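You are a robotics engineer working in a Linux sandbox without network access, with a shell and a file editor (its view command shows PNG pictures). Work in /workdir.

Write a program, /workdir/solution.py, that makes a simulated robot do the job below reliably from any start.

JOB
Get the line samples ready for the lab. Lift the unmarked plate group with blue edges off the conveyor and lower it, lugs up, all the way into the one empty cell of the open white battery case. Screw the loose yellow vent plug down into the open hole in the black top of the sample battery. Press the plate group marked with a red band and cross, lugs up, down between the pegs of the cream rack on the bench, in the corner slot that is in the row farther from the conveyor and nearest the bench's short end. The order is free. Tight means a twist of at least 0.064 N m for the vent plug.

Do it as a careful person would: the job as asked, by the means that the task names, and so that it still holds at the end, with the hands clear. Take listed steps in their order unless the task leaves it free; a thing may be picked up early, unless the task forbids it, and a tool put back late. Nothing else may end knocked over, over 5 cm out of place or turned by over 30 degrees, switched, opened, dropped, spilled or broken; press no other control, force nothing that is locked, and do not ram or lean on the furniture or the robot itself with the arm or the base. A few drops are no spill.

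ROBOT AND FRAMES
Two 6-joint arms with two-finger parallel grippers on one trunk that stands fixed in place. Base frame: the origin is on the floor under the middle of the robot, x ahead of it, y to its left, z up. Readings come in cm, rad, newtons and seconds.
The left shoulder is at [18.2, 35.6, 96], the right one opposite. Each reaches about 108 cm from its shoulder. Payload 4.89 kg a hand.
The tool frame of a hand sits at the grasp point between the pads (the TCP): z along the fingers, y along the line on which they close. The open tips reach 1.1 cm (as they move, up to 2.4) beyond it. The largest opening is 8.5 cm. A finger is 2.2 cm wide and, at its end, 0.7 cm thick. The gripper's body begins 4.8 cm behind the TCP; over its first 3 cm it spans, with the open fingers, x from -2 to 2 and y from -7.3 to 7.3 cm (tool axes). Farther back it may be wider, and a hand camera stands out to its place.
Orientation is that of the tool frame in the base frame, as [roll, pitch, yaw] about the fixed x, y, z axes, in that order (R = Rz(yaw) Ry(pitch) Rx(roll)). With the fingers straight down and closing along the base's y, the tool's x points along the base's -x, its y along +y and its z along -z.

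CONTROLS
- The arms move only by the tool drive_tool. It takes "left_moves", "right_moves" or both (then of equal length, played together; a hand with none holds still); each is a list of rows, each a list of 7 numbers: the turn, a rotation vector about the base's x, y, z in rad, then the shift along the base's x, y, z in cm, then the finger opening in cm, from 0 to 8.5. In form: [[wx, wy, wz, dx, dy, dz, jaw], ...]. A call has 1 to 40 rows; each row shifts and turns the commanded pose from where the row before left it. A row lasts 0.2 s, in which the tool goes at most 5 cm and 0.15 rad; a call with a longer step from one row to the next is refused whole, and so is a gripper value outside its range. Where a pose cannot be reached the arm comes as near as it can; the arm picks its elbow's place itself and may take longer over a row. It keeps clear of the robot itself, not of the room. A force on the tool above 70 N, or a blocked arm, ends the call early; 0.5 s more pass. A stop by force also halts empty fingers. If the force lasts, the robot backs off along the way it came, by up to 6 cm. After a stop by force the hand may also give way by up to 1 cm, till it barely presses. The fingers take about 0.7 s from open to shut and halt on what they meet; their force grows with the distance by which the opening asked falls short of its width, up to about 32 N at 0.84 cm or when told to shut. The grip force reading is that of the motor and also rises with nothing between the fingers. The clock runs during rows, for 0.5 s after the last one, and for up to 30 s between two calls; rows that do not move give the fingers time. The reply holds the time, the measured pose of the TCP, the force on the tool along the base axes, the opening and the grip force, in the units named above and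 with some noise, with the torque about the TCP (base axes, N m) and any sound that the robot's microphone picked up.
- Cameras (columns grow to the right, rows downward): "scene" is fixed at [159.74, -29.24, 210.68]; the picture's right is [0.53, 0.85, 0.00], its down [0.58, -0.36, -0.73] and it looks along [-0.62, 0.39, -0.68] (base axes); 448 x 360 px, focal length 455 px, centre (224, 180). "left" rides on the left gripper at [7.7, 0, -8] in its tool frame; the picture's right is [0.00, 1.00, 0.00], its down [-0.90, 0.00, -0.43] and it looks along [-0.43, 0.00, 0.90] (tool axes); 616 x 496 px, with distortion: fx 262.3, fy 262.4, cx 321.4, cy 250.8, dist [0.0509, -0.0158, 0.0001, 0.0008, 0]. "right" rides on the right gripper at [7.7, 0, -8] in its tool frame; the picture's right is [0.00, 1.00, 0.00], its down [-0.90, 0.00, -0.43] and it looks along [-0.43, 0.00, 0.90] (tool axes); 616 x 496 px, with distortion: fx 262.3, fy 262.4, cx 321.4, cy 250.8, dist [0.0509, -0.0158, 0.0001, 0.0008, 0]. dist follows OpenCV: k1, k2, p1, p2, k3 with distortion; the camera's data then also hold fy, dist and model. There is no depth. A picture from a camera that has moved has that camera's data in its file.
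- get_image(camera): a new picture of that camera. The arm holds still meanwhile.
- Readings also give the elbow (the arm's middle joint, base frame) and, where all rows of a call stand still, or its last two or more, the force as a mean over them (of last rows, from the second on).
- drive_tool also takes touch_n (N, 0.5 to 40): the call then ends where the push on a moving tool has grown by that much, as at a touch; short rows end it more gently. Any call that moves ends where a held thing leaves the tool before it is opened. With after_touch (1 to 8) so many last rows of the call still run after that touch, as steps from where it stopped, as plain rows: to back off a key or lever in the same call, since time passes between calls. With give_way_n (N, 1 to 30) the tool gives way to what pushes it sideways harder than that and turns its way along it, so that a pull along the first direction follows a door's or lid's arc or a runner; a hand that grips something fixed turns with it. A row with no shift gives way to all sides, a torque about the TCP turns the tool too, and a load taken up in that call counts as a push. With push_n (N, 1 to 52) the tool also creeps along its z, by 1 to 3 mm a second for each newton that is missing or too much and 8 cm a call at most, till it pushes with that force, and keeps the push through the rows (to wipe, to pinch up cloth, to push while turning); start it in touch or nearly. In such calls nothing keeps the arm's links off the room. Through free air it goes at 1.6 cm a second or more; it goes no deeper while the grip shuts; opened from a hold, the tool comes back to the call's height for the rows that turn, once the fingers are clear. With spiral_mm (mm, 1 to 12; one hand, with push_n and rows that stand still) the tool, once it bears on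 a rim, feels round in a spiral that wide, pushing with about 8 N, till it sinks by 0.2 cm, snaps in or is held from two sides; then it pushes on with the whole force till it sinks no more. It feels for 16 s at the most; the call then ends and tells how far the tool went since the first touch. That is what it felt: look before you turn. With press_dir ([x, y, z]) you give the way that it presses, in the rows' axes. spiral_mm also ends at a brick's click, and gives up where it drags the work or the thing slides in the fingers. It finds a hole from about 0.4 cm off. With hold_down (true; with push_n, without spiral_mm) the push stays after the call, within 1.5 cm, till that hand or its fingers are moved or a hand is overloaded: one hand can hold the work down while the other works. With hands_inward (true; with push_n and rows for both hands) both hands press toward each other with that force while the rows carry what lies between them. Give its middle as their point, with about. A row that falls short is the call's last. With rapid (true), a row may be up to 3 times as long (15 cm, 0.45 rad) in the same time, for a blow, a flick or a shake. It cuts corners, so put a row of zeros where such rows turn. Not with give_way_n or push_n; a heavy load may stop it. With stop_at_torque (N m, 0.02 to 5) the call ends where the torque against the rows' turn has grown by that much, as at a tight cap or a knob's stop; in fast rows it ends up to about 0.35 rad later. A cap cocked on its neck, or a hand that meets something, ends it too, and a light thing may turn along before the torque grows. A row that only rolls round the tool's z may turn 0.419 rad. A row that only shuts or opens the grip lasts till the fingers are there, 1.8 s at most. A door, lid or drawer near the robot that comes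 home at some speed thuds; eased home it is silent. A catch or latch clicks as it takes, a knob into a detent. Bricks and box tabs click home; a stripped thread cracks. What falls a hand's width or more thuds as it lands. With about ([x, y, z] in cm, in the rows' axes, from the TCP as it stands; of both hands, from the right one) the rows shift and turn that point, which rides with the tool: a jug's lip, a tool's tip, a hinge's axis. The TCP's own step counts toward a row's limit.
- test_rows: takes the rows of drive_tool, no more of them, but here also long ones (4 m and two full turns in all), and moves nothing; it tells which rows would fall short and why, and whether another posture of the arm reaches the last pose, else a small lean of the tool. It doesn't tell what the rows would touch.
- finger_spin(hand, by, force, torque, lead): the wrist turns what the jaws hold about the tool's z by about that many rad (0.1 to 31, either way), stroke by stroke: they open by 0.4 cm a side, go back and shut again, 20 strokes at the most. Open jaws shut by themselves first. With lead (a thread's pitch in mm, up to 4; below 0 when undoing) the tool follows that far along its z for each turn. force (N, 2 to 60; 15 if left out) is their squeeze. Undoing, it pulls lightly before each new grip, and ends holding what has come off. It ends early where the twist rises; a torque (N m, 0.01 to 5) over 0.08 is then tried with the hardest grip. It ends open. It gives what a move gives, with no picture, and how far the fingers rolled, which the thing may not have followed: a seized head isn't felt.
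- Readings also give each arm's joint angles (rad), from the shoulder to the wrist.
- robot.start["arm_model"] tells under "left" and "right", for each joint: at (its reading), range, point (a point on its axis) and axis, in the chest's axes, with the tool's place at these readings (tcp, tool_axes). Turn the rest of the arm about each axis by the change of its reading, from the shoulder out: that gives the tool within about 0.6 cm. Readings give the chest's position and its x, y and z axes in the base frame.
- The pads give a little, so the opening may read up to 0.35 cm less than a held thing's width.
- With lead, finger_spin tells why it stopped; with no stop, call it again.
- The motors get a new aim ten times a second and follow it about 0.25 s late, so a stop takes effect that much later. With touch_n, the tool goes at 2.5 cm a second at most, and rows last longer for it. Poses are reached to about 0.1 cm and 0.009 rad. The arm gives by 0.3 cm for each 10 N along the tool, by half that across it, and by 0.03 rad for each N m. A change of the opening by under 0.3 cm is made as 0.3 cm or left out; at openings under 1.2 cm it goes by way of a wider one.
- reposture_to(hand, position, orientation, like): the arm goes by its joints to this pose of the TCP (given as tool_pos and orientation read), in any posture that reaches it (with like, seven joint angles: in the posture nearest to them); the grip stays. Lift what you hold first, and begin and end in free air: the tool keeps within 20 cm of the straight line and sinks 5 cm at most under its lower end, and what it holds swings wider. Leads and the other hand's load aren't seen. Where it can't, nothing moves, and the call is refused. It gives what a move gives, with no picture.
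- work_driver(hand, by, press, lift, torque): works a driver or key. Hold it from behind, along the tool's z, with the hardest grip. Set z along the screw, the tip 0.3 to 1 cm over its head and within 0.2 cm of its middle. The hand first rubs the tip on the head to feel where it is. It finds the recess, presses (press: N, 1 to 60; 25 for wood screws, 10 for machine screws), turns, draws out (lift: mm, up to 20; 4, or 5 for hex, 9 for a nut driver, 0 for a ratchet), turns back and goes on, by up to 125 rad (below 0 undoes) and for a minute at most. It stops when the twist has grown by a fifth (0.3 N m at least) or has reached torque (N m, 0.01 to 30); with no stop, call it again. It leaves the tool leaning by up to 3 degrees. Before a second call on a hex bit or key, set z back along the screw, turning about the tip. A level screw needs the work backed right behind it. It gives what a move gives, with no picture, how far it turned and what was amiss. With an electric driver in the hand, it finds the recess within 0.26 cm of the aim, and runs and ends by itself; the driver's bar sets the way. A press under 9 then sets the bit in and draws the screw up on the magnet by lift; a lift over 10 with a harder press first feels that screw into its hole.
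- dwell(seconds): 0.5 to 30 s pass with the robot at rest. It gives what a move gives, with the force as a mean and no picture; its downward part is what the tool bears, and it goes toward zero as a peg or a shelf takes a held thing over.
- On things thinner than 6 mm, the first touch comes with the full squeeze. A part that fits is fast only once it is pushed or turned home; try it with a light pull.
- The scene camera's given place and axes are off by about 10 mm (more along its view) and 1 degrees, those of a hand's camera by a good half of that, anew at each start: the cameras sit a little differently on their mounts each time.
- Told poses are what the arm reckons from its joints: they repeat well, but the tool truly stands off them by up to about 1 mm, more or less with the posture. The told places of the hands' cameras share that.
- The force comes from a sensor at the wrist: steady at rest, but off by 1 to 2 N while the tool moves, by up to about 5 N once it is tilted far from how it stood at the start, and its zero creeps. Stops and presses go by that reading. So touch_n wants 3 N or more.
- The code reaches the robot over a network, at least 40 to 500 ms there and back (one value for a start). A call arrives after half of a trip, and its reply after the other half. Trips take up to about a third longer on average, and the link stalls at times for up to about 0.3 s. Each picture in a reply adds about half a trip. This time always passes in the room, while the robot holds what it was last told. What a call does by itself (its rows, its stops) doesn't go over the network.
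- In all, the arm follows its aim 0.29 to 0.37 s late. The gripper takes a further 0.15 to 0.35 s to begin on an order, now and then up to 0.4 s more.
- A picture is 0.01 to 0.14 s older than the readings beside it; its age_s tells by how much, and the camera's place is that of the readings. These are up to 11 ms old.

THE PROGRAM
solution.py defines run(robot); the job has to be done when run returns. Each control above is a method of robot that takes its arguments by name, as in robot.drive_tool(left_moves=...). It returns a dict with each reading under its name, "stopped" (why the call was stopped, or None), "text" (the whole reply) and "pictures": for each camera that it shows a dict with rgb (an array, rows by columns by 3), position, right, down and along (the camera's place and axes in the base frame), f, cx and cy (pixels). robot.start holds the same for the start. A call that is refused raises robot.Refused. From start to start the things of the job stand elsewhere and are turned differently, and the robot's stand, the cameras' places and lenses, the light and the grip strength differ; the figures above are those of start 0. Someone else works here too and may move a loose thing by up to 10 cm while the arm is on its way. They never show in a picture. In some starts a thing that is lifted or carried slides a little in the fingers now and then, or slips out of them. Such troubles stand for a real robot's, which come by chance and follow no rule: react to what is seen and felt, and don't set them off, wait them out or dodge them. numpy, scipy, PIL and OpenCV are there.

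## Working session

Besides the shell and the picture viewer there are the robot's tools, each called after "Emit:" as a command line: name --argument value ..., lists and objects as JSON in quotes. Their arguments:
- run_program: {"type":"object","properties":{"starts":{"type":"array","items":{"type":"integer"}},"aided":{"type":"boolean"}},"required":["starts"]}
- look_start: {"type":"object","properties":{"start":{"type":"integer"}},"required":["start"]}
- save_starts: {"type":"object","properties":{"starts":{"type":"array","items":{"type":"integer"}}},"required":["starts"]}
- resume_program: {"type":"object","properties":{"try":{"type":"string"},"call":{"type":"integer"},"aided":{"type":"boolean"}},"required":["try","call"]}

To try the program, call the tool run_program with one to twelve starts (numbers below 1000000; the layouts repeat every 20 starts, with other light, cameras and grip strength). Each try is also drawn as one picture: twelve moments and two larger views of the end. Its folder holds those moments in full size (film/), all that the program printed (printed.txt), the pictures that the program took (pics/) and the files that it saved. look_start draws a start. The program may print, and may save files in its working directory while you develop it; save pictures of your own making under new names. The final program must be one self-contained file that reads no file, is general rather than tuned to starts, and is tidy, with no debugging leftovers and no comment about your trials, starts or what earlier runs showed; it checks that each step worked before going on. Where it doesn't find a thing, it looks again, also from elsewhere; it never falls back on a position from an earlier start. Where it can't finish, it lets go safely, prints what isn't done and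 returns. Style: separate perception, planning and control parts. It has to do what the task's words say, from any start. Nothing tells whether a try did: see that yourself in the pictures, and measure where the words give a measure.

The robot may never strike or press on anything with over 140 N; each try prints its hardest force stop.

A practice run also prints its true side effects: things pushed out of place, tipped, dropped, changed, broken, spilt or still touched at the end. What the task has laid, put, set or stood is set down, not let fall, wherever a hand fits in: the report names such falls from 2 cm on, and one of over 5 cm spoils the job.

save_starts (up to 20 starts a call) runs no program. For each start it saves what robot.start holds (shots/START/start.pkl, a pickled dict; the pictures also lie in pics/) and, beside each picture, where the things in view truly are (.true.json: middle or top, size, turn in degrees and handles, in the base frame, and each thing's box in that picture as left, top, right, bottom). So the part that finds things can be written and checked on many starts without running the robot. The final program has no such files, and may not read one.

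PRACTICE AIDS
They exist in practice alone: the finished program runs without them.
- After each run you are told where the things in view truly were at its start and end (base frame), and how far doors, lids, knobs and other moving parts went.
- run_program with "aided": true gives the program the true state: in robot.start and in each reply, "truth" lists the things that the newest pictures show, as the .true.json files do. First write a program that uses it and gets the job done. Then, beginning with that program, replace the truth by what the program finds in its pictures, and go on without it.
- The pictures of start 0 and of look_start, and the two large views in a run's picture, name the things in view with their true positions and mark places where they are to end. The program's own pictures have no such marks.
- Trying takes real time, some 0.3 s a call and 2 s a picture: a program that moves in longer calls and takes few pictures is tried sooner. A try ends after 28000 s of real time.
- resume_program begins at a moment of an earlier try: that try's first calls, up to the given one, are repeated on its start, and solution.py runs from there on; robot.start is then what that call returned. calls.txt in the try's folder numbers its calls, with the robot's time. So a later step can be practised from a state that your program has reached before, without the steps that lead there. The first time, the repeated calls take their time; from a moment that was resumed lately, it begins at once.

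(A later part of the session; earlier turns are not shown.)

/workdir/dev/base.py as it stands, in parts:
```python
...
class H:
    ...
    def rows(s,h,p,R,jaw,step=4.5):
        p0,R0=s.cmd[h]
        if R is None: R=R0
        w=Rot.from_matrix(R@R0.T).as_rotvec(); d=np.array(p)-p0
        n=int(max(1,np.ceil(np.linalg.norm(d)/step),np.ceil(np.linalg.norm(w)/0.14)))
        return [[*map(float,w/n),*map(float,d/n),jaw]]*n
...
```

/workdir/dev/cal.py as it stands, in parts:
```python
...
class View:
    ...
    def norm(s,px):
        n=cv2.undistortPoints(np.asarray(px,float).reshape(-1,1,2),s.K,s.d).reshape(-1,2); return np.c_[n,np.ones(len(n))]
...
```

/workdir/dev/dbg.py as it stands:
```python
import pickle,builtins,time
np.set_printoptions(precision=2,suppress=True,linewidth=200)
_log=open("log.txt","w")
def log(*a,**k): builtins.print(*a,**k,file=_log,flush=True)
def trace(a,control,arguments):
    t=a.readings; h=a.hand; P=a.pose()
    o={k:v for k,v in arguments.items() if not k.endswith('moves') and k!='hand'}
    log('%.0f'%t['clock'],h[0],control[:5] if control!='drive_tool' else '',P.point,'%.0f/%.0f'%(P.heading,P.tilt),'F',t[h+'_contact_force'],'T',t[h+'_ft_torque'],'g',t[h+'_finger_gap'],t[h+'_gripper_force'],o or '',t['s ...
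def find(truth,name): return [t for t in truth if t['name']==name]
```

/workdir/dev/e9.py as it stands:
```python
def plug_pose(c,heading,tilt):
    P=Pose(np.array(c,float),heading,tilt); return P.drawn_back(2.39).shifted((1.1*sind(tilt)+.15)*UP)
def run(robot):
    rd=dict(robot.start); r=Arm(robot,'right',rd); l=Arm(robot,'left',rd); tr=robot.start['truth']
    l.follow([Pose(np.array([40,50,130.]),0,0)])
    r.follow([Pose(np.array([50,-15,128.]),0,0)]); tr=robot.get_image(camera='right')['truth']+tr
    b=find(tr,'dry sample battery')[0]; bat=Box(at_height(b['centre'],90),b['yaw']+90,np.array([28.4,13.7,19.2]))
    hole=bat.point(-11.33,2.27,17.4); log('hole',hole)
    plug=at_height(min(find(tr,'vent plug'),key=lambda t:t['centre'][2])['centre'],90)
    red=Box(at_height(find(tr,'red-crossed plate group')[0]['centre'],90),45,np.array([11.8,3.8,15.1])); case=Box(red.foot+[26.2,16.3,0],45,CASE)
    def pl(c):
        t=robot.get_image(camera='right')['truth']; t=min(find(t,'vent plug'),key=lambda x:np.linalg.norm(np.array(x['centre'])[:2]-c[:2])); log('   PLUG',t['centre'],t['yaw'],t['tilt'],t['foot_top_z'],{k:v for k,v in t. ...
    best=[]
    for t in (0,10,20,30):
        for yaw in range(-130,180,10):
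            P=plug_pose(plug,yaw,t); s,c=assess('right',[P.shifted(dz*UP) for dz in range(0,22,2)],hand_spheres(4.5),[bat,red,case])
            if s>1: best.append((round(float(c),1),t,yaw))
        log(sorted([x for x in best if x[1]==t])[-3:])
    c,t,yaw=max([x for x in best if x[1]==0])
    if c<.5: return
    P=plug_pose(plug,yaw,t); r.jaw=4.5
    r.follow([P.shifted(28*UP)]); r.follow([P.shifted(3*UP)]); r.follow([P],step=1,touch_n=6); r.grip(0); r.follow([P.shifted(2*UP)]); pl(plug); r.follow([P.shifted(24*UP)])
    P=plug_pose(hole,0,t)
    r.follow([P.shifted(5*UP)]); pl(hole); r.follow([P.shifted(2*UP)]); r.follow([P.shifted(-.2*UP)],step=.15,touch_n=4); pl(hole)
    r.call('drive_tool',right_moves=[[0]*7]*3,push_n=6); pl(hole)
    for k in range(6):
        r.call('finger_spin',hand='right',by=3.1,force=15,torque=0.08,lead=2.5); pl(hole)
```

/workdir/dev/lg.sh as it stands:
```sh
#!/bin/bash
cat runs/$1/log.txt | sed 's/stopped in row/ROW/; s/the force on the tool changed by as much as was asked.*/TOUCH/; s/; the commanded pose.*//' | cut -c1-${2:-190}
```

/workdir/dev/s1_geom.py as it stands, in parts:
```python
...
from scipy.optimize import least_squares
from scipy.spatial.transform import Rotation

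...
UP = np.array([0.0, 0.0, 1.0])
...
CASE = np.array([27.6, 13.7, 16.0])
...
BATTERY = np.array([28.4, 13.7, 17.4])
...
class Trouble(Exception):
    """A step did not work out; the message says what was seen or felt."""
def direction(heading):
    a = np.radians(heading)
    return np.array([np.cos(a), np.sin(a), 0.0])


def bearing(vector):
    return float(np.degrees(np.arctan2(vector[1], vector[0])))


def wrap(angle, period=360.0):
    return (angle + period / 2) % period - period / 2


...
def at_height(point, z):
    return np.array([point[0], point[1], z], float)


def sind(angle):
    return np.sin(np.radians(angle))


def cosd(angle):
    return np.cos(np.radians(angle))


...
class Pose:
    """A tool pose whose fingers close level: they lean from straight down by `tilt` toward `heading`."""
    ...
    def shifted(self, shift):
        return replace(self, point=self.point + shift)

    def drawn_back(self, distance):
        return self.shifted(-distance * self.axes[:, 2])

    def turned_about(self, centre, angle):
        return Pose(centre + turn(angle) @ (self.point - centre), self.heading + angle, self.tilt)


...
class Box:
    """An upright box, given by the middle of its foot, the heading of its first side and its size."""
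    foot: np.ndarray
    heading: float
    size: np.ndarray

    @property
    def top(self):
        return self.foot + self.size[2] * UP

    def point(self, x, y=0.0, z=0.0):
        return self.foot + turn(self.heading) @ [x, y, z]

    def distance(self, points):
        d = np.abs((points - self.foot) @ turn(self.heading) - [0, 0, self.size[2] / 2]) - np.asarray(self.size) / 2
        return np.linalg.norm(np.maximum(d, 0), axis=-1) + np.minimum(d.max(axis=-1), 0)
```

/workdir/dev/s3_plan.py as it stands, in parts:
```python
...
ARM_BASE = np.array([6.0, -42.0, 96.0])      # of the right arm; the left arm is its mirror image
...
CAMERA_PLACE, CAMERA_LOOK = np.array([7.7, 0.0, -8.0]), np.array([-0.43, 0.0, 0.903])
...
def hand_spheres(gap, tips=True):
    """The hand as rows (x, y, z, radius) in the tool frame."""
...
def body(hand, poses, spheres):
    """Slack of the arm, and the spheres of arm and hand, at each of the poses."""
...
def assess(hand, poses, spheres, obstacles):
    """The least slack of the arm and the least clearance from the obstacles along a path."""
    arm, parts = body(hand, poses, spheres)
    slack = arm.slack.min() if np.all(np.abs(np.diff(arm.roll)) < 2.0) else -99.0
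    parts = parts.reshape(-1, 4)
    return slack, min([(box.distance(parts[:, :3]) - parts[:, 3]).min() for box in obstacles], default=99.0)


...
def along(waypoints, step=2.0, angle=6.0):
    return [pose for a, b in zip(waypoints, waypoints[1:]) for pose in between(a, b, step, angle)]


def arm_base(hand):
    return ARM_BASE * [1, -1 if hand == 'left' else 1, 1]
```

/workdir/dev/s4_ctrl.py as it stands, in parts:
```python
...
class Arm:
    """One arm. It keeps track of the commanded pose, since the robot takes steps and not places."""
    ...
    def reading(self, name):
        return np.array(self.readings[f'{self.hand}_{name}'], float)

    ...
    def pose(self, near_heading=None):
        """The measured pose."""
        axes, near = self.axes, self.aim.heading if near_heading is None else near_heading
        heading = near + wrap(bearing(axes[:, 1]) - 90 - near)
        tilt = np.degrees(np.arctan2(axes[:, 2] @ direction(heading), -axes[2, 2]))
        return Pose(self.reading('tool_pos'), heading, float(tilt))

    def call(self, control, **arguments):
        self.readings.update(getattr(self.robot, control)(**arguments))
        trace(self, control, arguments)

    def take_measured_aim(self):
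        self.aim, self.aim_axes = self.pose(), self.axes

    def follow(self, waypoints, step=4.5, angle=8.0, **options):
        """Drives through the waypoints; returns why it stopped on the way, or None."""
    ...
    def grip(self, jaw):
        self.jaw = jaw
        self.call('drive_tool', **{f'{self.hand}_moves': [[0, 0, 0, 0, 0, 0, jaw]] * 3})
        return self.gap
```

Emit:
run_program --starts '[8]' --aided true

```text
start 8: the program ran to its end; ended at 3 s after 3 calls; force stops 0; side effects: none; picture: runs/013_start8/film.png
truly, at the start (base frame, cm): plate group middle [100.4, 61.2, 99.5], turned 45.0 degrees; dry sample battery middle [65.8, -20.5, 99.6], turned -88.0 degrees; red-crossed plate group middle [35.1, 4.0, 97.5], turned 45.0 degrees; fourth rack slot top [75.7, 5.6, 90.8], turned 45.0 degrees; vent plug middle [58.8, -18.6, 108.2], turned -88.0 degrees; vent plug middle [63.4, -18.4, 108.2], turned -88.0 degrees; vent plug middle [67.9, -18.2, 108.2], turned -88.0 degrees; vent plug middle [72.5, -18.0, 108.2], turned -88.0 degrees; vent plug middle [77.0, -17.8, 108.2], turned -88.0 degrees; vent plug middle [55.9, 2.1, 90.8], turned 45.0 degrees; white plate group middle [53.2, 12.2, 97.9], turned 135.0 degrees; white plate group middle [56.4, 15.4, 97.9], turned 135.0 degrees
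truly, at the end (base frame, cm): plate group middle [100.4, 61.2, 99.5], turned 45.0 degrees; dry sample battery middle [65.8, -20.5, 99.6], turned -88.0 degrees; red-crossed plate group middle [35.1, 4.0, 97.5], turned 45.0 degrees; fourth rack slot top [75.7, 5.6, 90.8], turned 45.0 degrees; vent plug middle [58.8, -18.6, 108.2], turned -88.0 degrees; vent plug middle [63.4, -18.4, 108.2], turned -88.0 degrees; vent plug middle [67.9, -18.2, 108.2], turned -88.0 degrees; vent plug middle [72.5, -18.0, 108.2], turned -88.0 degrees; vent plug middle [77.0, -17.8, 108.2], turned -88.0 degrees; white plate group middle [53.2, 12.2, 97.9], turned 135.0 degrees; vent plug middle [55.9, 2.1, 90.8], turned 45.0 degrees; white plate group middle [56.4, 15.4, 97.9], turned 135.0 degrees
```

```bash
cd /workdir; bash dev/lg.sh 013_start8 330
```

```text
2 l  [ 40.    49.99 130.05] -0/-0 F [0.0, 0.1, -0.2] T [-0.03, -0.03, -0.03] g 8.52 0.1  
3 r  [ 49.94 -14.98 127.98] 0/0 F [0.2, -0.2, 0.1] T [0.03, 0.03, 0.0] g 8.52 0.0  
hole [ 54.4  -18.63 107.4 ]
[(-0.7, 0, 130), (-0.7, 0, 140), (-0.7, 0, 150)]
[(1.8, 10, 100), (1.9, 10, 80), (1.9, 10, 90)]
[(1.6, 20, 130), (2.0, 20, 110), (2.0, 20, 120)]
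[(1.5, 30, 120), (1.7, 30, 130), (1.9, 30, 40)]
```

```bash
cd /workdir; python - <<'E'
s=open('dev/e9.py').read()
s=s.replace("if x[1]==0])\n    if c<.5","if x[1]==10])\n    if c<.5")
s=s.replace("""    r.call('drive_tool',right_moves=[[0]*7]*3,push_n=6); pl(hole)
""","""    r.call('dwell',seconds=1); pl(hole)
    P=r.aim
    r.follow([P.shifted(-.15*UP)],step=.05); pl(hole)
    P=r.aim
    r.follow([P.turned_about(hole,-a).shifted(-a/360*.25*UP) for a in range(5,65,5)],stop_at_torque=.1); pl(hole)
    r.grip(3.7); pl(hole); P=plug_pose(hole+.2*UP,30,0); r.follow([r.aim.shifted(3*UP),P.shifted(3*UP),P])
""")
open('dev/e9.py','w').write(s)
E
cat dev/s1_geom.py dev/s3_plan.py dev/s4_ctrl.py dev/dbg.py dev/e9.py > solution.py
```

```text
(no output)
```

Emit:
run_program --starts '[8]' --aided true

```text
start 8: the program ran to its end; ended at 128 s after 36 calls; force stops 0; side effects: none; picture: runs/014_start8/film.png
truly, at the start (base frame, cm): plate group middle [100.4, 61.2, 99.5], turned 45.0 degrees; dry sample battery middle [65.8, -20.5, 99.6], turned -88.0 degrees; red-crossed plate group middle [35.1, 4.0, 97.5], turned 45.0 degrees; fourth rack slot top [75.7, 5.6, 90.8], turned 45.0 degrees; vent plug middle [58.8, -18.6, 108.2], turned -88.0 degrees; vent plug middle [63.4, -18.4, 108.2], turned -88.0 degrees; vent plug middle [67.9, -18.2, 108.2], turned -88.0 degrees; vent plug middle [72.5, -18.0, 108.2], turned -88.0 degrees; vent plug middle [77.0, -17.8, 108.2], turned -88.0 degrees; vent plug middle [55.9, 2.1, 90.8], turned 45.0 degrees; white plate group middle [53.2, 12.2, 97.9], turned 135.0 degrees; white plate group middle [56.4, 15.4, 97.9], turned 135.0 degrees
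truly, at the end (base frame, cm): plate group middle [100.4, 61.2, 99.5], turned 45.0 degrees; dry sample battery middle [65.8, -20.5, 99.6], turned -88.0 degrees; red-crossed plate group middle [35.1, 4.0, 97.5], turned 45.0 degrees; fourth rack slot top [75.7, 5.6, 90.8], turned 45.0 degrees; vent plug middle [54.3, -18.7, 108.3], turned 14.0 degrees; vent plug middle [58.9, -18.5, 108.2], turned -88.0 degrees; vent plug middle [63.4, -18.4, 108.2], turned -88.0 degrees; vent plug middle [68.0, -18.2, 108.2], turned -88.0 degrees; vent plug middle [72.5, -18.0, 108.2], turned -88.0 degrees; vent plug middle [77.1, -17.8, 108.2], turned -88.0 degrees; white plate group middle [53.2, 12.2, 97.9], turned 135.0 degrees; white plate group middle [56.4, 15.4, 97.9], turned 135.0 degrees; top bench drawer middle [65.1, -7.0, 75.3], slid to 0.0 (shut 0.0, open 38.0); white plate group middle [59.6, 18.6, 97.9], turned 135.0 degrees; empty battery case middle [61.2, 20.2, 98.0], turned 135.0 degrees
truly, parts that move: top bench drawer slides from 0 (shut) to 380 (open) mm: 0 at the start, 0 to 0 on the way, 0 at the end
```

```bash
cd /workdir; bash dev/lg.sh 014_start8 330
```

```text
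2 l  [ 40.    49.99 130.05] -0/-0 F [0.0, 0.1, -0.2] T [-0.03, -0.03, -0.03] g 8.52 0.1  
3 r  [ 49.94 -14.98 127.98] 0/0 F [0.2, -0.2, 0.1] T [0.03, 0.03, 0.0] g 8.52 0.0  
hole [ 54.4  -18.63 107.4 ]
[(-0.7, 0, 130), (-0.7, 0, 140), (-0.7, 0, 150)]
[(1.8, 10, 100), (1.9, 10, 80), (1.9, 10, 90)]
[(1.6, 20, 130), (2.0, 20, 110), (2.0, 20, 120)]
[(1.5, 30, 120), (1.7, 30, 130), (1.9, 30, 40)]
6 r  [ 55.89   1.66 120.7 ] 90/10 F [-0.2, -0.3, 0.3] T [0.03, -0.03, -0.01] g 4.52 0.1  
8 r  [55.94  1.65 95.67] 90/10 F [-0.2, -0.1, 0.3] T [0.02, -0.03, -0.02] g 4.52 0.1  
10 r  [55.91  1.65 92.71] 90/10 F [-1.0, 0.0, 0.3] T [0.0, -0.13, -0.03] g 4.52 0.2 {'touch_n': 6} 
12 r  [55.91  1.65 92.71] 90/10 F [-0.1, 0.0, -0.1] T [0.01, 0.0, -0.01] g 2.68 43.6  
12 r  [55.87  1.62 94.63] 90/10 F [-0.1, 0.2, -0.6] T [0.01, -0.02, -0.03] g 2.68 44.1  
   PLUG [55.9, 2.1, 92.8] 45.0 0 [92.0, 93.6] {}
14 r  [ 55.88   1.63 116.63] 90/10 F [0.0, 0.5, -0.4] T [-0.05, 0.02, -0.02] g 2.68 44.0  
17 r  [ 54.02 -18.65 115.12] -0/10 F [0.0, -0.1, -0.4] T [0.02, 0.02, 0.0] g 2.68 43.7  
   PLUG [54.5, -18.6, 113.3] -46.0 1 [112.5, 114.2] {}
18 r  [ 54.03 -18.63 112.14] -0/10 F [0.2, -0.4, 0.2] T [0.06, 0.02, 0.03] g 2.68 44.2  
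22 r  [ 54.01 -18.61 110.49] -0/10 F [-0.1, 0.0, 1.6] T [0.02, 0.01, 0.01] g 2.68 43.4 {'touch_n': 4} ROW 14 (right hand): TOUCH
   PLUG [54.5, -18.6, 108.7] -45.0 1 [107.9, 109.5] {}
23 r dwell [ 54.01 -18.61 110.49] -0/10 F [0.2, -0.2, 1.0] T [0.02, 0.04, 0.01] g 2.68 44.0 {'seconds': 1} 
   PLUG [54.5, -18.6, 108.7] -45.0 1 [107.9, 109.5] {}
25 r  [ 54.   -18.61 110.48] -0/10 F [0.4, 0.1, 5.2] T [-0.05, 0.06, 0.0] g 2.68 44.1  
   PLUG [54.5, -18.6, 108.7] -45.0 1 [107.9, 109.5] {}
28 r  [ 54.08 -18.34 110.32] -60/10 F [-1.7, -2.4, 1.3] T [-0.03, 0.14, -0.01] g 2.68 44.0 {'stop_at_torque': 0.1} 
   PLUG [54.3, -18.7, 108.5] -105.0 0 [107.7, 109.3] {}
30 r  [ 54.17 -18.3  110.32] -60/10 F [0.1, -0.6, 0.1] T [0.07, 0.01, 0.02] g 3.68 0.0  
   PLUG [54.3, -18.7, 108.5] -105.0 0 [107.7, 109.3] {}
33 r  [ 54.41 -18.59 110.19] 30/0 F [-0.3, 0.2, 0.0] T [-0.04, -0.04, -0.01] g 3.68 0.0  
61 r finge [ 54.27 -18.71 110.1 ] -28/1 F [0.6, 0.0, 0.1] T [-0.01, 0.08, 0.0] g 8.52 0.0 {'by': 3.1, 'force': 15, 'torque': 0.08, 'lead': 2.5}  fingers rolled: 3.107 strokes: 3
   PLUG [54.3, -18.7, 108.3] 77.0 0 [107.5, 109.1] {}
76 r finge [ 54.32 -18.73 110.07] -25/1 F [0.5, 0.3, -0.1] T [-0.04, 0.08, 0.0] g 3.96 0.0 {'by': 3.1, 'force': 15, 'torque': 0.08, 'lead': 2.5} the twist at the wrist rose to the torque asked for fingers rolled: 0.681 strokes: 2
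   PLUG [54.3, -18.7, 108.3] 20.0 0 [107.5, 109.1] {}
88 r finge [ 54.32 -18.71 110.09] -27/1 F [0.1, 0.3, -0.2] T [-0.04, 0.03, 0.0] g 4.08 0.1 {'by': 3.1, 'force': 15, 'torque': 0.08, 'lead': 2.5} the twist at the wrist rose to the torque asked for fingers rolled: 0.017 strokes: 2
   PLUG [54.3, -18.7, 108.3] 17.0 0 [107.5, 109.1] {}
102 r finge [ 54.32 -18.72 110.1 ] -29/0 F [0.1, -0.2, 0.0] T [0.02, 0.0, 0.0] g 4.08 0.0 {'by': 3.1, 'force': 15, 'torque': 0.08, 'lead': 2.5} the twist at the wrist rose to the torque asked for fingers rolled: 0.017 strokes: 2
   PLUG [54.3, -18.7, 108.3] 14.0 0 [107.5, 109.1] {}
115 r finge [ 54.32 -18.72 110.12] -30/1 F [-0.2, 0.0, -0.2] T [0.0, -0.02, -0.01] g 4.08 0.0 {'by': 3.1, 'force': 15, 'torque': 0.08, 'lead': 2.5} the twist at the wrist rose to the torque asked for fingers rolled: 0.017 strokes: 2
   PLUG [54.3, -18.7, 108.3] 14.0 0 [107.5, 109.1] {}
128 r finge [ 54.32 -18.72 110.14] -33/1 F [0.6, 0.2, -0.1] T [-0.03, 0.1, -0.01] g 4.04 0.0 {'by': 3.1, 'force': 15, 'torque': 0.08, 'lead': 2.5} the twist at the wrist rose to the torque asked for fingers rolled: 0.017 strokes: 2
   PLUG [54.3, -18.7, 108.3] 14.0 0 [107.5, 109.1] {}
```

```bash
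cd /workdir; python - <<'E'
s=open('dev/s1_geom.py').read()
s=s.replace('''    """An upright box, given by the middle of its foot, the heading of its first side and its size."""
    foot: np.ndarray
    heading: float
    size: np.ndarray
''','''    """An upright box: the middle of its foot, the heading of its first side, its size and its corners' radius."""
    foot: np.ndarray
    heading: float
    size: np.ndarray
    rounding: float = 0.0
''')
s=s.replace('''        return np.linalg.norm(np.maximum(d, 0), axis=-1) + np.minimum(d.max(axis=-1), 0)
''','''        flat = d[..., :2] + self.rounding
        flat = np.linalg.norm(np.maximum(flat, 0), axis=-1) + np.minimum(flat.max(axis=-1), 0) - self.rounding
        return np.hypot(np.maximum(flat, 0), np.maximum(d[..., 2], 0)) + np.minimum(np.maximum(flat, d[..., 2]), 0)
''')
open('dev/s1_geom.py','w').write(s)
s=open('dev/e9.py').read()
a=s.index("    best=[]")
s=s[:a]+'''    top=[Box(bat.point(-11.33+4.53*k,2.27,17.4),0,np.array([2.7,2.7,1.6]),1.35) for k in range(1,6)]+[Box(bat.foot,bat.heading,BATTERY)]
    rad=bearing(hole-ARM_BASE); res=[]
    for t in range(0,45,5):
        ok=[]
        for hd in np.arange(rad-60,rad+61,5):
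            P=plug_pose(hole+.1*UP,hd,t); s,c=assess('right',[P,P.shifted(2*UP)],hand_spheres(3.6),top)
            ok.append(s>.5 and c>.1)
        best=(0,0); run_=0
        for i,o in enumerate(ok):
            run_=run_+1 if o else 0; best=max(best,(run_,i))
        pick=max((assess('right',[plug_pose(plug,y,t).shifted(dz*UP) for dz in range(0,22,2)],hand_spheres(4.5),[bat,red,case])[1],y) for y in range(-60,130,10))
        log(t,best,pick,''.join('x' if o else '.' for o in ok))
        if best[0]>=11 and pick[0]>1: break
    hi=rad-60+5*best[1]; lo=hi-5*(best[0]-1); mid=(hi+lo)/2; hi=min(hi,mid+35); lo=max(lo,mid-35)
    P=plug_pose(plug,pick[1],t); r.jaw=4.5
    r.follow([P.shifted(28*UP)]); r.follow([P.shifted(3*UP)]); r.follow([P],step=1,touch_n=6); r.grip(0); r.follow([P.shifted(2*UP)]); pl(plug); r.follow([P.shifted(24*UP)])
    P=plug_pose(hole,hi,t)
    r.follow([P.drawn_back(4).shifted(2*UP)]); r.follow([P.shifted(2*UP)]); pl(hole); r.follow([P.shifted(-.2*UP)],step=.15,touch_n=4); pl(hole)
    r.follow([r.aim.shifted(-.1*UP)])
    P=r.aim
    for k in range(12):
        st=r.follow([P.turned_about(hole,-a).shifted(-a/360*.35*UP) for a in np.arange(5,hi-lo+1,5)],stop_at_torque=.1); pl(hole)
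        r.call('dwell',seconds=.5)
        if st: break
        r.grip(3.6); Q=r.aim; P=Q.turned_about(hole,hi-lo); r.follow([Q.turned_about(hole,a) for a in np.linspace(0,hi-lo,9)[1:]]); r.grip(2.2)
    for tq in (.1,.1,.15,.2,.3,.5):
        r.grip(3.6); r.call('dwell',seconds=.5); Q=r.aim; a=hi-Q.heading; P=Q.turned_about(hole,a); r.follow([Q.turned_about(hole,b) for b in np.linspace(0,a,9)[1:]]); r.grip(2.2 if tq<.2 else 0); r.call('dwell',seconds=.5)
        r.follow([P.turned_about(hole,-a) for a in np.arange(1,30,1.)],stop_at_torque=tq); r.call('dwell',seconds=.5); pl(hole)
'''
open('dev/e10.py','w').write(s)
E
cat dev/s1_geom.py dev/s3_plan.py dev/s4_ctrl.py dev/dbg.py dev/e10.py > solution.py
```

```text
(no output)
```

Emit:
run_program --starts '[5]' --aided true

```text
start 5: the program ran to its end; ended at 144 s after 67 calls; force stops 0; side effects: vent plug is still touched; picture: runs/015_start5/film.png
truly, at the start (base frame, cm): plate group middle [107.5, 54.1, 99.5], turned 45.0 degrees; dry sample battery middle [94.6, -35.5, 99.6], turned 54.0 degrees; red-crossed plate group middle [49.1, 3.9, 97.5], turned 45.0 degrees; fourth rack slot top [82.7, -1.4, 90.8], turned 45.0 degrees
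truly, at the end (base frame, cm): plate group middle [107.5, 54.1, 99.5], turned 45.0 degrees; dry sample battery middle [94.6, -35.5, 99.6], turned 54.0 degrees; red-crossed plate group middle [49.1, 3.9, 97.5], turned 45.0 degrees; fourth rack slot top [82.7, -1.4, 90.8], turned 45.0 degrees; vent plug middle [102.5, -44.0, 108.4], turned 109.0 degrees; vent plug middle [98.8, -41.3, 108.2], turned 54.0 degrees; vent plug middle [95.2, -38.6, 108.2], turned 54.0 degrees; vent plug middle [91.5, -36.0, 108.2], turned 54.0 degrees; vent plug middle [87.8, -33.3, 108.2], turned 54.0 degrees; vent plug middle [84.1, -30.6, 108.2], turned 54.0 degrees; rubber stamp middle [112.8, -28.7, 93.9], turned 45.0 degrees; gauge jaw middle [134.7, -55.4, 95.2], slid to 0.0 (shut 2.7, open 0.0)
truly, parts that move: top bench drawer slides from 0 (shut) to 380 (open) mm: 0 at the start, 0 to 0 on the way, 0 at the end; middle bench drawer slides from 0 (shut) to 380 (open) mm: 0 at the start, 0 to 0 on the way, 0 at the end; gauge jaw slides from 27 (shut) to 0 (open) mm: 0 at the start, 0 to 0 on the way, 0 at the end
```

```bash
cd /workdir; bash dev/lg.sh 015_start5 230 | sed "s/{'seconds': 0.5}//"
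```

```text
2 l  [ 39.95  49.98 130.  ] -0/0 F [0.1, -0.4, -0.1] T [0.06, 0.03, 0.02] g 8.51 0.0  
4 r  [ 49.99 -14.98 128.08] 0/-0 F [0.1, 0.2, 0.0] T [-0.05, 0.03, -0.01] g 8.51 0.0  
hole [102.43 -44.   107.4 ]
0 (0, 24) (np.float64(8.675250348527982), 90) .........................
5 (0, 24) (np.float64(9.323607221228142), 100) .........................
10 (0, 24) (np.float64(9.858055181787728), 90) .........................
15 (0, 24) (np.float64(10.435611952871664), 90) .........................
20 (0, 24) (np.float64(10.782252469403137), 90) .........................
25 (0, 24) (np.float64(10.850621210650939), 90) .........................
30 (6, 13) (np.float64(10.921572420392817), 90) ........xxxxxx...........
35 (9, 13) (np.float64(10.994573340687284), 90) .....xxxxxxxxx...........
40 (10, 12) (np.float64(11.093495251028825), 80) ...xxxxxxxxxx........x...
8 r  [ 62.64  -6.52 120.8 ] 80/40 F [1.7, 0.0, -0.7] T [0.01, 0.16, 0.15] g 4.52 0.0  
10 r  [62.66 -6.47 95.65] 80/40 F [1.6, -0.1, -0.6] T [-0.01, 0.15, 0.16] g 4.52 0.1  
13 r  [62.62 -6.47 92.69] 80/40 F [2.1, -0.4, -0.5] T [0.02, 0.19, 0.21] g 4.52 0.0 {'touch_n': 6} 
15 r  [62.62 -6.47 92.67] 80/40 F [2.2, -0.3, -0.4] T [0.0, 0.2, 0.22] g 2.67 23.7  
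16 r  [62.61 -6.49 94.67] 80/40 F [2.0, -0.2, -1.1] T [0.07, 0.18, 0.18] g 2.67 23.7  
   PLUG [63.0, -5.0, 92.8] 45.0 0 [92.0, 93.6] {}
18 r  [ 62.59  -6.52 116.75] 80/40 F [1.8, 0.0, -1.1] T [0.03, 0.15, 0.17] g 2.67 23.8  
22 r  [ 98.22 -43.9  115.2 ] -1/40 F [1.0, 1.8, 1.0] T [-0.25, 0.24, -0.18] g 2.67 23.3  
24 r  [100.84 -43.93 112.06] -1/40 F [1.4, 0.9, 0.5] T [-0.13, 0.24, -0.1] g 2.67 24.1  
   PLUG [102.4, -44.1, 110.3] -36.0 0 [109.5, 111.1] {}
28 r  [100.83 -43.84 110.5 ] -1/40 F [1.5, 1.4, 2.1] T [-0.2, 0.26, -0.14] g 2.67 23.9 {'touch_n': 4} ROW 14 (right hand): TOUCH
   PLUG [102.5, -44.0, 108.6] -36.0 6 [107.6, 109.6] {}
29 r  [100.82 -43.84 110.49] -1/40 F [3.5, 2.9, 3.4] T [-0.11, 0.22, -0.09] g 2.67 24.0  
32 r  [101.31 -42.78 110.41] -42/40 F [3.0, 2.9, 2.9] T [-0.07, 0.05, -0.31] g 2.67 23.8 {'stop_at_torque': 0.1} ROW 9 (right hand): the torque grew by the amount asked
   PLUG [102.5, -44.0, 108.6] -77.0 0 [107.7, 109.4] {}
33 r dwell [101.31 -42.78 110.41] -41/40 F [4.6, 2.4, 1.8] T [-0.04, 0.02, -0.12] g 2.67 23.8  
36 r  [101.31 -42.78 110.41] -41/40 F [0.1, 0.9, 1.2] T [-0.03, 0.11, -0.08] g 3.6 0.1  
38 r dwell [101.31 -42.78 110.42] -41/40 F [0.1, 1.1, 1.2] T [-0.05, 0.12, -0.09] g 3.6 0.1  
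40 r  [100.71 -43.89 110.44] -1/40 F [1.1, 1.3, 1.3] T [-0.16, 0.27, -0.12] g 3.6 0.0  
42 r  [100.73 -43.84 110.47] -1/40 F [0.9, 1.4, 1.4] T [-0.17, 0.25, -0.09] g 2.67 11.9  
44 r dwell [100.72 -43.84 110.47] -1/40 F [1.1, 1.4, 1.3] T [-0.18, 0.26, -0.13] g 2.67 11.6  
51 r  [100.98 -42.98 110.45] -30/40 F [-3.2, 2.1, 1.8] T [0.07, 0.15, -0.05] g 2.67 11.6 {'stop_at_torque': 0.1} 
52 r dwell [100.98 -42.98 110.44] -30/40 F [-2.8, 2.4, 1.7] T [0.04, 0.18, -0.09] g 2.67 11.6  
   PLUG [102.5, -44.0, 108.5] -108.0 0 [107.7, 109.3] {}
55 r  [101.01 -43.09 110.41] -30/40 F [0.3, 0.6, 1.3] T [-0.03, 0.17, -0.08] g 3.6 0.0  
56 r dwell [101.01 -43.09 110.41] -30/40 F [0.3, 1.0, 1.5] T [-0.06, 0.2, -0.11] g 3.6 0.2  
58 r  [100.7  -43.81 110.43] -1/40 F [1.2, 1.5, 1.0] T [-0.2, 0.25, -0.14] g 3.6 0.0  
60 r  [100.7  -43.8  110.45] -1/40 F [1.0, 1.7, 1.2] T [-0.25, 0.26, -0.17] g 2.67 11.8  
62 r dwell [100.69 -43.8  110.45] -1/40 F [0.5, 1.5, 1.0] T [-0.19, 0.2, -0.12] g 2.67 11.8  
72 r  [100.97 -42.94 110.43] -30/40 F [-2.5, 1.9, 1.2] T [0.02, 0.23, -0.1] g 2.67 12.4 {'stop_at_torque': 0.1} 
73 r dwell [100.98 -42.95 110.42] -30/40 F [-1.9, 2.3, 1.4] T [0.04, 0.18, -0.11] g 2.67 11.8  
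   PLUG [102.5, -44.0, 108.5] -135.0 0 [107.7, 109.3] {}
75 r  [101.05 -43.03 110.43] -30/40 F [0.5, 1.2, 1.5] T [-0.06, 0.2, -0.13] g 3.6 0.1  
76 r dwell [101.05 -43.03 110.43] -30/40 F [0.3, 1.3, 1.6] T [-0.07, 0.19, -0.11] g 3.6 0.0  
79 r  [100.68 -43.77 110.44] -1/40 F [1.2, 2.0, 1.1] T [-0.25, 0.28, -0.2] g 3.6 0.0  
81 r  [100.68 -43.81 110.46] -1/40 F [-0.8, -0.5, 1.3] T [-0.28, 0.28, -0.21] g 2.67 10.9  
82 r dwell [100.68 -43.81 110.46] -1/40 F [-0.6, -0.4, 1.5] T [-0.29, 0.34, -0.21] g 2.67 12.4  
90 r  [100.96 -42.95 110.44] -30/40 F [-3.3, 0.3, 1.7] T [0.01, 0.24, -0.11] g 2.67 11.5 {'stop_at_torque': 0.15} 
92 r dwell [100.96 -42.95 110.44] -30/40 F [-3.5, 0.5, 1.6] T [0.0, 0.2, -0.09] g 2.67 11.4  
   PLUG [102.5, -44.0, 108.5] -163.0 0 [107.7, 109.3] {}
94 r  [101.03 -43.   110.42] -30/40 F [0.4, 1.0, 1.5] T [-0.06, 0.19, -0.1] g 3.6 0.0  
95 r dwell [101.03 -43.   110.41] -30/40 F [0.1, 0.7, 1.3] T [-0.03, 0.16, -0.07] g 3.6 0.1  
98 r  [100.7  -43.75 110.47] -1/40 F [1.0, 1.3, 1.2] T [-0.17, 0.26, -0.13] g 3.6 0.0  
100 r  [100.69 -43.81 110.47] -1/40 F [0.7, -1.0, 1.8] T [-0.27, 0.26, -0.2] g 2.67 24.4  
101 r dwell [100.69 -43.81 110.47] -1/40 F [0.2, -1.4, 1.4] T [-0.25, 0.19, -0.16] g 2.67 23.6  
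108 r  [100.95 -42.97 110.47] -30/40 F [-4.3, -0.8, 1.7] T [-0.08, 0.28, -0.17] g 2.67 23.7 {'stop_at_torque': 0.2} 
109 r dwell [100.95 -42.97 110.47] -30/40 F [-4.0, -1.0, 1.6] T [-0.04, 0.27, -0.2] g 2.67 24.3  
   PLUG [102.5, -44.0, 108.4] 169.0 0 [107.6, 109.2] {}
112 r  [100.95 -42.97 110.47] -30/40 F [0.2, 1.3, 1.3] T [-0.1, 0.17, -0.13] g 3.7 0.0  
113 r dwell [100.95 -42.97 110.47] -30/40 F [0.8, 1.2, 1.3] T [-0.09, 0.24, -0.14] g 3.7 0.1  
115 r  [100.72 -43.73 110.46] -1/40 F [1.1, 1.2, 1.3] T [-0.15, 0.28, -0.12] g 3.7 0.0  
117 r  [100.71 -43.82 110.48] -1/40 F [1.0, -1.3, 1.4] T [-0.3, 0.27, -0.2] g 2.67 23.6  
118 r dwell [100.71 -43.82 110.48] -1/40 F [1.3, -1.1, 1.4] T [-0.29, 0.27, -0.21] g 2.67 23.9  
125 r  [100.96 -42.94 110.45] -30/40 F [-4.9, -0.7, 1.9] T [-0.22, 0.31, -0.17] g 2.67 23.8 {'stop_at_torque': 0.3} 
126 r dwell [100.96 -42.94 110.45] -30/40 F [-4.9, -1.1, 1.2] T [-0.19, 0.24, -0.13] g 2.67 23.8  
   PLUG [102.5, -44.0, 108.4] 140.0 0 [107.6, 109.2] {}
129 r  [100.96 -42.94 110.44] -30/40 F [0.2, 0.8, 1.3] T [-0.03, 0.16, -0.08] g 3.56 0.2  
130 r dwell [100.96 -42.94 110.44] -30/40 F [0.5, 1.0, 1.2] T [-0.06, 0.18, -0.11] g 3.56 0.2  
133 r  [100.77 -43.63 110.47] -1/40 F [1.2, 1.4, 1.5] T [-0.19, 0.32, -0.17] g 3.56 0.1  
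135 r  [100.72 -43.81 110.46] -1/40 F [1.1, -1.9, 1.6] T [-0.22, 0.29, -0.2] g 2.67 24.3  
136 r dwell [100.71 -43.81 110.47] -1/40 F [0.3, -1.9, 1.6] T [-0.12, 0.24, -0.2] g 2.67 24.1  
143 r  [100.98 -42.99 110.45] -30/40 F [-2.0, -1.7, 1.6] T [0.11, 0.16, -0.13] g 2.67 23.5 {'stop_at_torque': 0.5} 
144 r dwell [100.98 -42.99 110.45] -30/40 F [-2.0, -1.6, 1.4] T [0.12, 0.12, -0.12] g 2.67 23.9  
   PLUG [102.5, -44.0, 108.4] 109.0 0 [107.5, 109.2] {}
```

```bash
cd /workdir; cat > dev/e11.py <<'E'
def plug_pose(c,heading,tilt):
    return Pose(np.array(c,float)+(2.39*cosd(tilt)+1.1*sind(tilt)+.15)*UP-max(0,2.39*sind(tilt)-.6)*direction(heading),heading,tilt)
def run(robot):
    rd=dict(robot.start); r=Arm(robot,'right',rd); global trace; tr0=trace
    def pl(c):
        t=robot.get_image(camera='right')['truth']; t=min(find(t,'vent plug'),key=lambda x:np.linalg.norm(np.array(x['centre'])[:2]-c[:2])); return t
    def twist():
        r.call('dwell',seconds=.5); return r.reading('ft_torque')[2]+np.cross(r.pose().point-hole,r.force)[2]/100
    far=r.aim.tilt>20
    hole=at_height(pl(r.aim.point)['centre'],107.5); hi,lo,t=(0,-40,40) if far else (30,-10,0)
    r.grip(3.6)
    for jaw,tq in ((2.25,.15),)*(4 if far else 1)+((2.4,None),(2.25,None),(2.0,None),(0,None),(0,None)):
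        trace=lambda *a:None
        r.follow([plug_pose(hole,a,t) for a in np.linspace(r.aim.heading,hi,8)]); b0=twist(); r.grip(jaw); gf=r.reading('gripper_force')
        out=[]
        if tq:
            r.call('drive_tool',right_moves=[[0,0,-np.radians(2),0,0,-.002,jaw]]*20,about=list(hole+UP-r.aim.point),stop_at_torque=tq); txt=rd['text'][-150:] if rd['stopped'] else ''; out.append((round(r.pose().heading),round(twist(),3))); r.take_measured_aim()
        else:
            txt=''
            for a in (hi-3,hi-6,hi-12,hi-24):
                r.follow([plug_pose(hole,b,t) for b in np.linspace(r.aim.heading,a,4)]); txt+=' '.join(l for l in rd['text'].split('\n') if 'heard' in l); out.append((a,round(float(twist()),3)))
        F=r.force; r.grip(3.6); b1=twist(); p=pl(hole)
        log(jaw,tq,'gf',gf,'base %.3f %.3f'%(b0,b1),out,F,p['yaw'],p['centre'],txt)
E
cat dev/s1_geom.py dev/s3_plan.py dev/s4_ctrl.py dev/dbg.py dev/e11.py > solution.py
```

```text
(no output)
```

Emit:
resume_program --try "015_start5" --call 66 --aided true

```text
start 5: the program ran to its end; ended at 317 s after 104 calls; force stops 0; side effects: none; picture: runs/016_start5/film.png
truly, at the start (base frame, cm): plate group middle [107.5, 54.1, 99.5], turned 45.0 degrees; dry sample battery middle [94.6, -35.5, 99.6], turned 54.0 degrees; red-crossed plate group middle [49.1, 3.9, 97.5], turned 45.0 degrees; fourth rack slot top [82.7, -1.4, 90.8], turned 45.0 degrees
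truly, at the end (base frame, cm): plate group middle [107.5, 54.1, 99.5], turned 45.0 degrees; dry sample battery middle [94.6, -35.5, 99.6], turned 54.0 degrees; red-crossed plate group middle [49.1, 3.9, 97.5], turned 45.0 degrees; fourth rack slot top [82.7, -1.4, 90.8], turned 45.0 degrees; vent plug middle [102.5, -44.0, 108.2], turned 10.0 degrees; vent plug middle [98.8, -41.3, 108.2], turned 54.0 degrees; vent plug middle [95.2, -38.6, 108.2], turned 54.0 degrees; vent plug middle [91.5, -36.0, 108.2], turned 54.0 degrees; vent plug middle [87.8, -33.3, 108.2], turned 54.0 degrees; vent plug middle [84.1, -30.6, 108.2], turned 54.0 degrees; rubber stamp middle [112.8, -28.7, 93.9], turned 45.0 degrees; gauge jaw middle [134.7, -55.4, 95.2], slid to 0.0 (shut 2.7, open 0.0)
truly, parts that move: top bench drawer slides from 0 (shut) to 380 (open) mm: 0 at the start, 0 to 0 on the way, 0 at the end; middle bench drawer slides from 0 (shut) to 380 (open) mm: 0 at the start, 0 to 0 on the way, 0 at the end; gauge jaw slides from 27 (shut) to 0 (open) mm: 0 at the start, 0 to 0 on the way, 0 at the end
```

Emit:
resume_program --try "014_start8" --call 27 --aided true

```text
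start 8: the program ran to its end; ended at 180 s after 80 calls; force stops 0; side effects: none; picture: runs/017_start8/film.png
truly, at the start (base frame, cm): plate group middle [100.4, 61.2, 99.5], turned 45.0 degrees; dry sample battery middle [65.8, -20.5, 99.6], turned -88.0 degrees; red-crossed plate group middle [35.1, 4.0, 97.5], turned 45.0 degrees; fourth rack slot top [75.7, 5.6, 90.8], turned 45.0 degrees; vent plug middle [58.8, -18.6, 108.2], turned -88.0 degrees; vent plug middle [63.4, -18.4, 108.2], turned -88.0 degrees; vent plug middle [67.9, -18.2, 108.2], turned -88.0 degrees; vent plug middle [72.5, -18.0, 108.2], turned -88.0 degrees; vent plug middle [77.0, -17.8, 108.2], turned -88.0 degrees; vent plug middle [55.9, 2.1, 90.8], turned 45.0 degrees; white plate group middle [53.2, 12.2, 97.9], turned 135.0 degrees; white plate group middle [56.4, 15.4, 97.9], turned 135.0 degrees
truly, at the end (base frame, cm): plate group middle [100.4, 61.2, 99.5], turned 45.0 degrees; dry sample battery middle [65.8, -20.5, 99.6], turned -88.0 degrees; red-crossed plate group middle [35.1, 4.0, 97.5], turned 45.0 degrees; fourth rack slot top [75.7, 5.6, 90.8], turned 45.0 degrees; vent plug middle [54.3, -18.7, 108.2], turned 12.0 degrees; vent plug middle [58.9, -18.5, 108.2], turned -88.0 degrees; vent plug middle [63.4, -18.4, 108.2], turned -88.0 degrees; vent plug middle [68.0, -18.2, 108.2], turned -88.0 degrees; vent plug middle [72.5, -18.0, 108.2], turned -88.0 degrees; vent plug middle [77.1, -17.8, 108.2], turned -88.0 degrees; white plate group middle [53.2, 12.2, 97.9], turned 135.0 degrees; white plate group middle [56.4, 15.4, 97.9], turned 135.0 degrees; top bench drawer middle [65.1, -7.0, 75.3], slid to 0.0 (shut 0.0, open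 38.0); white plate group middle [59.6, 18.6, 97.9], turned 135.0 degrees; empty battery case middle [61.2, 20.2, 98.0], turned 135.0 degrees
truly, parts that move: top bench drawer slides from 0 (shut) to 380 (open) mm: 0 at the start, 0 to 0 on the way, 0 at the end
```

```bash
cd /workdir; ls runs | tail -2; for r in $(ls runs | tail -2); do cat runs/$r/log.txt | sed 's/np.float64//g' | cut -c1-330; done
```

```text
016_start5
017_start8
146 r  [101.03 -42.88 110.47] -30/40 F [0.4, 1.1, 1.3] T [-0.09, 0.19, -0.13] g 3.56 0.1  
2.25 0.15 gf 9.9 base -0.207 -0.087 [(-40, (-0.058))] [0.1 1.2 1.4] 68.0 [102.5, -44.0, 108.3] .0], [0.0, 1.0, 0.0], [0.0, 0.0, 1.0]]
stopped in row 20 (right hand): the torque grew by the amount asked; the commanded pose is now the measured one
2.25 0.15 gf 10.0 base -0.175 -0.109 [(-40, (-0.073))] [2.2 3.7 1.9] 27.0 [102.5, -44.0, 108.3] 
2.25 0.15 gf 9.4 base -0.196 -0.130 [(-14, (-0.143))] [0.6 1.1 0.8] 15.0 [102.5, -44.0, 108.3] 0.0], [0.0, 1.0, 0.0], [0.0, 0.0, 1.0]]
stopped in row 8 (right hand): the torque grew by the amount asked; the commanded pose is now the measured one
2.25 0.15 gf 10.3 base -0.142 -0.185 [(-16, (-0.161))] [1.  2.  1.3] 10.0 [102.5, -44.0, 108.2]  [-0.0002, 1.0, 0.0], [0.0, 0.0, 1.0]]
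stopped in row 10 (right hand): the torque grew by the amount asked; the commanded pose is now the measured one
2.4 None gf 5.7 base -0.187 -0.109 [(-3, -0.204), (-6, -0.137), (-12, -0.19), (-24, -0.114)] [0.1 7.1 1.4] 10.0 [102.5, -44.0, 108.2] 
2.25 None gf 9.4 base -0.131 -0.218 [(-3, -0.107), (-6, -0.095), (-12, -0.168), (-24, -0.061)] [-0.2  6.9  1.4] 10.0 [102.5, -44.0, 108.2] 
2.0 None gf 14.1 base -0.153 -0.140 [(-3, -0.106), (-6, -0.106), (-12, -0.199), (-24, 0.013)] [0.1 5.4 1.2] 10.0 [102.5, -44.0, 108.2] 
0 None gf 24.1 base -0.197 -0.142 [(-3, -0.046), (-6, 0.056), (-12, -0.188), (-24, 0.173)] [-1.6  5.2  1.4] 10.0 [102.5, -44.0, 108.2] 
0 None gf 23.5 base -0.207 -0.133 [(-3, -0.082), (-6, 0.011), (-12, -0.259), (-24, 0.177)] [-0.9  6.3  1.5] 10.0 [102.5, -44.0, 108.2] 
78 r  [ 54.33 -18.71 110.08] -25/1 F [0.5, 0.5, -0.2] T [-0.08, 0.07, 0.0] g 3.56 0.0  
2.25 0.15 gf 20.8 base -0.010 0.000 [(21, (-0.09))] [ 0.2 -0.1  0.1] 13.0 [54.3, -18.7, 108.3] 0.0], [0.0, 1.0, 0.0], [0.0, 0.0, 1.0]]
stopped in row 7 (right hand): the torque grew by the amount asked; the commanded pose is now the measured one
2.4 None gf 12.9 base -0.010 -0.020 [(27, 0.04), (24, 0.14), (18, 0.029), (6, 0.11)] [ 0.5  0.5 -0.3] 12.0 [54.3, -18.7, 108.2] 
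2.25 None gf 21.2 base -0.010 -0.010 [(27, 0.25), (24, 0.17), (18, 0.21), (6, 0.26)] [ 0.1 -0.4  0.2] 12.0 [54.3, -18.7, 108.2] 
2.0 None gf 34.0 base -0.010 -0.010 [(27, 0.41), (24, 0.25), (18, 0.24), (6, 0.36)] [ 1.3  0.1 -0.4] 12.0 [54.3, -18.7, 108.2] 
0 None gf 43.7 base 0.000 -0.010 [(27, 0.47), (24, 0.31), (18, 0.3), (6, 0.33)] [ 0.8 -1.2 -0.1] 12.0 [54.3, -18.7, 108.2] 
0 None gf 44.2 base -0.010 -0.020 [(27, 0.48), (24, 0.34), (18, 0.31), (6, 0.411)] [1.2 0.7 0.5] 12.0 [54.3, -18.7, 108.2] 
```

```bash
cd /workdir; cat >> dev/s3_plan.py <<'E'
def unwound(hand, pose):
    """The same pose, with its heading counted so that the wrist need not turn through its stop."""
    ahead = bearing(pose.point - arm_base(hand))
    return replace(pose, heading=ahead + wrap(pose.heading - ahead))


@dataclass
class Spheres:
    """An obstacle made of rows (x, y, z, radius)."""
    rows: np.ndarray

    def distance(self, points):
        return (cdist(points, self.rows[:, :3]) - self.rows[:, 3]).min(1)


def route(hand, start, goal, spheres, obstacles, margin=2.5):
    """Waypoints to the goal: straight if that is free, else by way of higher and nearer places."""
    needed = min(margin, assess(hand, [start, goal], spheres, obstacles)[1] - 0.15)

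    def raised(pose, height, inward):
        point = pose.point - inward * direction(bearing(pose.point - arm_base(hand)))
        return replace(pose, point=at_height(point, max(height, pose.point[2])))

    options = [[]]
    for height, inward in itertools.product((116, 122, 127, 132), (0, 6, 14, 25)):
        up, over = raised(start, height, inward), raised(goal, height, inward)
        options += [[up], [over], [up, over], [raised(start, height, 0), over], [up, raised(goal, height, 0)]]

    def length(vias):
        return np.linalg.norm(np.diff([pose.point for pose in [start, *vias, goal]], axis=0), axis=1).sum()

    for vias in sorted(options, key=length):
        slack, clearance = assess(hand, along([start, *vias, goal]), spheres, obstacles)
        if slack > 0.1 and clearance >= needed:
            return [*vias, goal]
    raise Trouble(f'no free way for the {hand} hand')


def viewpoint(hand, target, heading, distance, obstacles, tilt=0):
    """A pose near the one asked for from which the hand's camera sees the target beyond the fingers."""
    ray = np.array([-sind(13), 0.0, cosd(13)])
    options = itertools.product(range(0, 65, 5), (0, 15, -15, 30, -30, 50, -50, 75, -75), (0, 4, 8, 14, 22))
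    for lean, swing, back in sorted(options, key=lambda o: o[0] + 0.7 * abs(o[1]) + 2 * o[2]):
        pose = Pose(target, heading + swing, tilt + lean)
        pose = unwound(hand, pose.shifted(-pose.axes @ (CAMERA_PLACE + (distance + back) * ray)))
        slack, clearance = assess(hand, [pose], hand_spheres(8.5), obstacles)
        if slack > 2 and clearance > 3.5:
            return pose
    raise Trouble(f'the {hand} hand finds no place to look from')


E
sed -i 's/^from scipy.spatial.transform import Rotation/from scipy.spatial.distance import cdist\nfrom scipy.spatial.transform import Rotation/' dev/s1_geom.py
cat > dev/e12.py <<'E'
SURVEY={'right':[(50,-20,136,0,0),(48,-8,130,75,-15),(66,-6,126,45,0),(74,-28,127,0,5),(66,-34,129,-70,5),(52,-16,127,-115,-10)],
        'left':[(52,26,134,0,0),(50,14,128,-115,-15),(64,20,126,-55,-10),(66,24,126,70,-5),(76,32,125,35,25),(80,46,124,0,25)]}
def run(robot):
    rd=dict(robot.start); A={h:Arm(robot,h,rd) for h in('left','right')}; tr=list(robot.start['truth']); shots=[]
    def shot(h,name):
        r=robot.get_image(camera=h); tr[:0]=r['truth']; p=dict(r['pictures'][h]); p['rgb']=cv2.imencode('.png',np.asarray(p['rgb']))[1]
        shots.append(dict(name=name,hand=h,pic=p,truth=r['truth'],gap=A[h].gap,tcp=A[h].pose().point,axes=A[h].axes))
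    obs=[Box(np.array([90,0,0.]),0,np.array([150,200,90.]))]
    def go(h,P):
        o='left' if h=='right' else 'right'
        other=Spheres(body(o,[A[o].aim],hand_spheres(8.5))[1][0]+[0,0,0,2])
        A[h].follow(route(h,A[h].aim,P,hand_spheres(8.5),obs+[other]))
        if np.linalg.norm(A[h].pose().point-P.point)>.4: log('MISSED',P)
    def look(h,T,hd,d,name,tilt=0):
        go(h,viewpoint(h,np.array(T,float),hd,d,obs,tilt)); shot(h,name)
    go('left',Pose(np.array([38,55,130.]),0,0))
    for i,s in enumerate(SURVEY['right']): go('right',Pose(np.array(s[:3],float),*s[3:])); shot('right','s%d'%i)
    b=find(tr,'dry sample battery')[0]; bat=Box(at_height(b['centre'],90),b['yaw']+90,np.array([28.4,13.7,20]))
    hole=bat.point(-11.33,2.27,17.4)
    plug=at_height(min(find(tr,'vent plug'),key=lambda t:t['centre'][2])['centre'],90)
    red=Box(at_height(find(tr,'red-crossed plate group')[0]['centre'],90),45,np.array([11.8,3.8,15.1])); case=Box(red.foot+[26.2,16.3,0],45,CASE)
    slot=np.array(find(tr,'fourth rack slot')[0]['top']); obs+=[bat,red,case,Box(slot+10*direction(45)-10*direction(135),45,np.array([40,35,7.]))]
    a=bearing(hole-ARM_BASE)
    look('right',bat.point(-5,2.27,18),a-40,22,'bat0'); look('right',bat.point(-5,2.27,18),a+40,22,'bat1')
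    look('right',slot+3*direction(0),0,27,'rack0'); look('right',slot+3*direction(0),70,27,'rack1')
    look('right',plug,45,24,'plug0',10)
    look('right',red.point(0,0,10),110,24,'red0',10); look('right',red.point(0,0,10),45,22,'red1',10)
    look('right',case.top,45,22,'case0')
    go('right',Pose(np.array([38,-40,130.]),0,0))
    for i,s in enumerate(SURVEY['left']): go('left',Pose(np.array(s[:3],float),*s[3:])); shot('left','s%d'%i)
    g=Box(at_height(find(tr,'plate group')[0]['centre'],92),45,np.array([11.8,3.8,15.1])); obs+=[g,Box(at_height(g.foot,0),45,np.array([26,200,102.]))]
    look('left',g.point(0,0,9),20,24,'blue0',30); look('left',g.point(0,0,9),45,22,'blue1',40)
    look('left',case.top,-45,22,'case0'); look('left',case.top,20,22,'case1')
    pickle.dump(shots,open('shots.pkl','wb'))
E
cat dev/s1_geom.py dev/s3_plan.py dev/s4_ctrl.py dev/dbg.py dev/e12.py > solution.py
```

```text
(no output)
```

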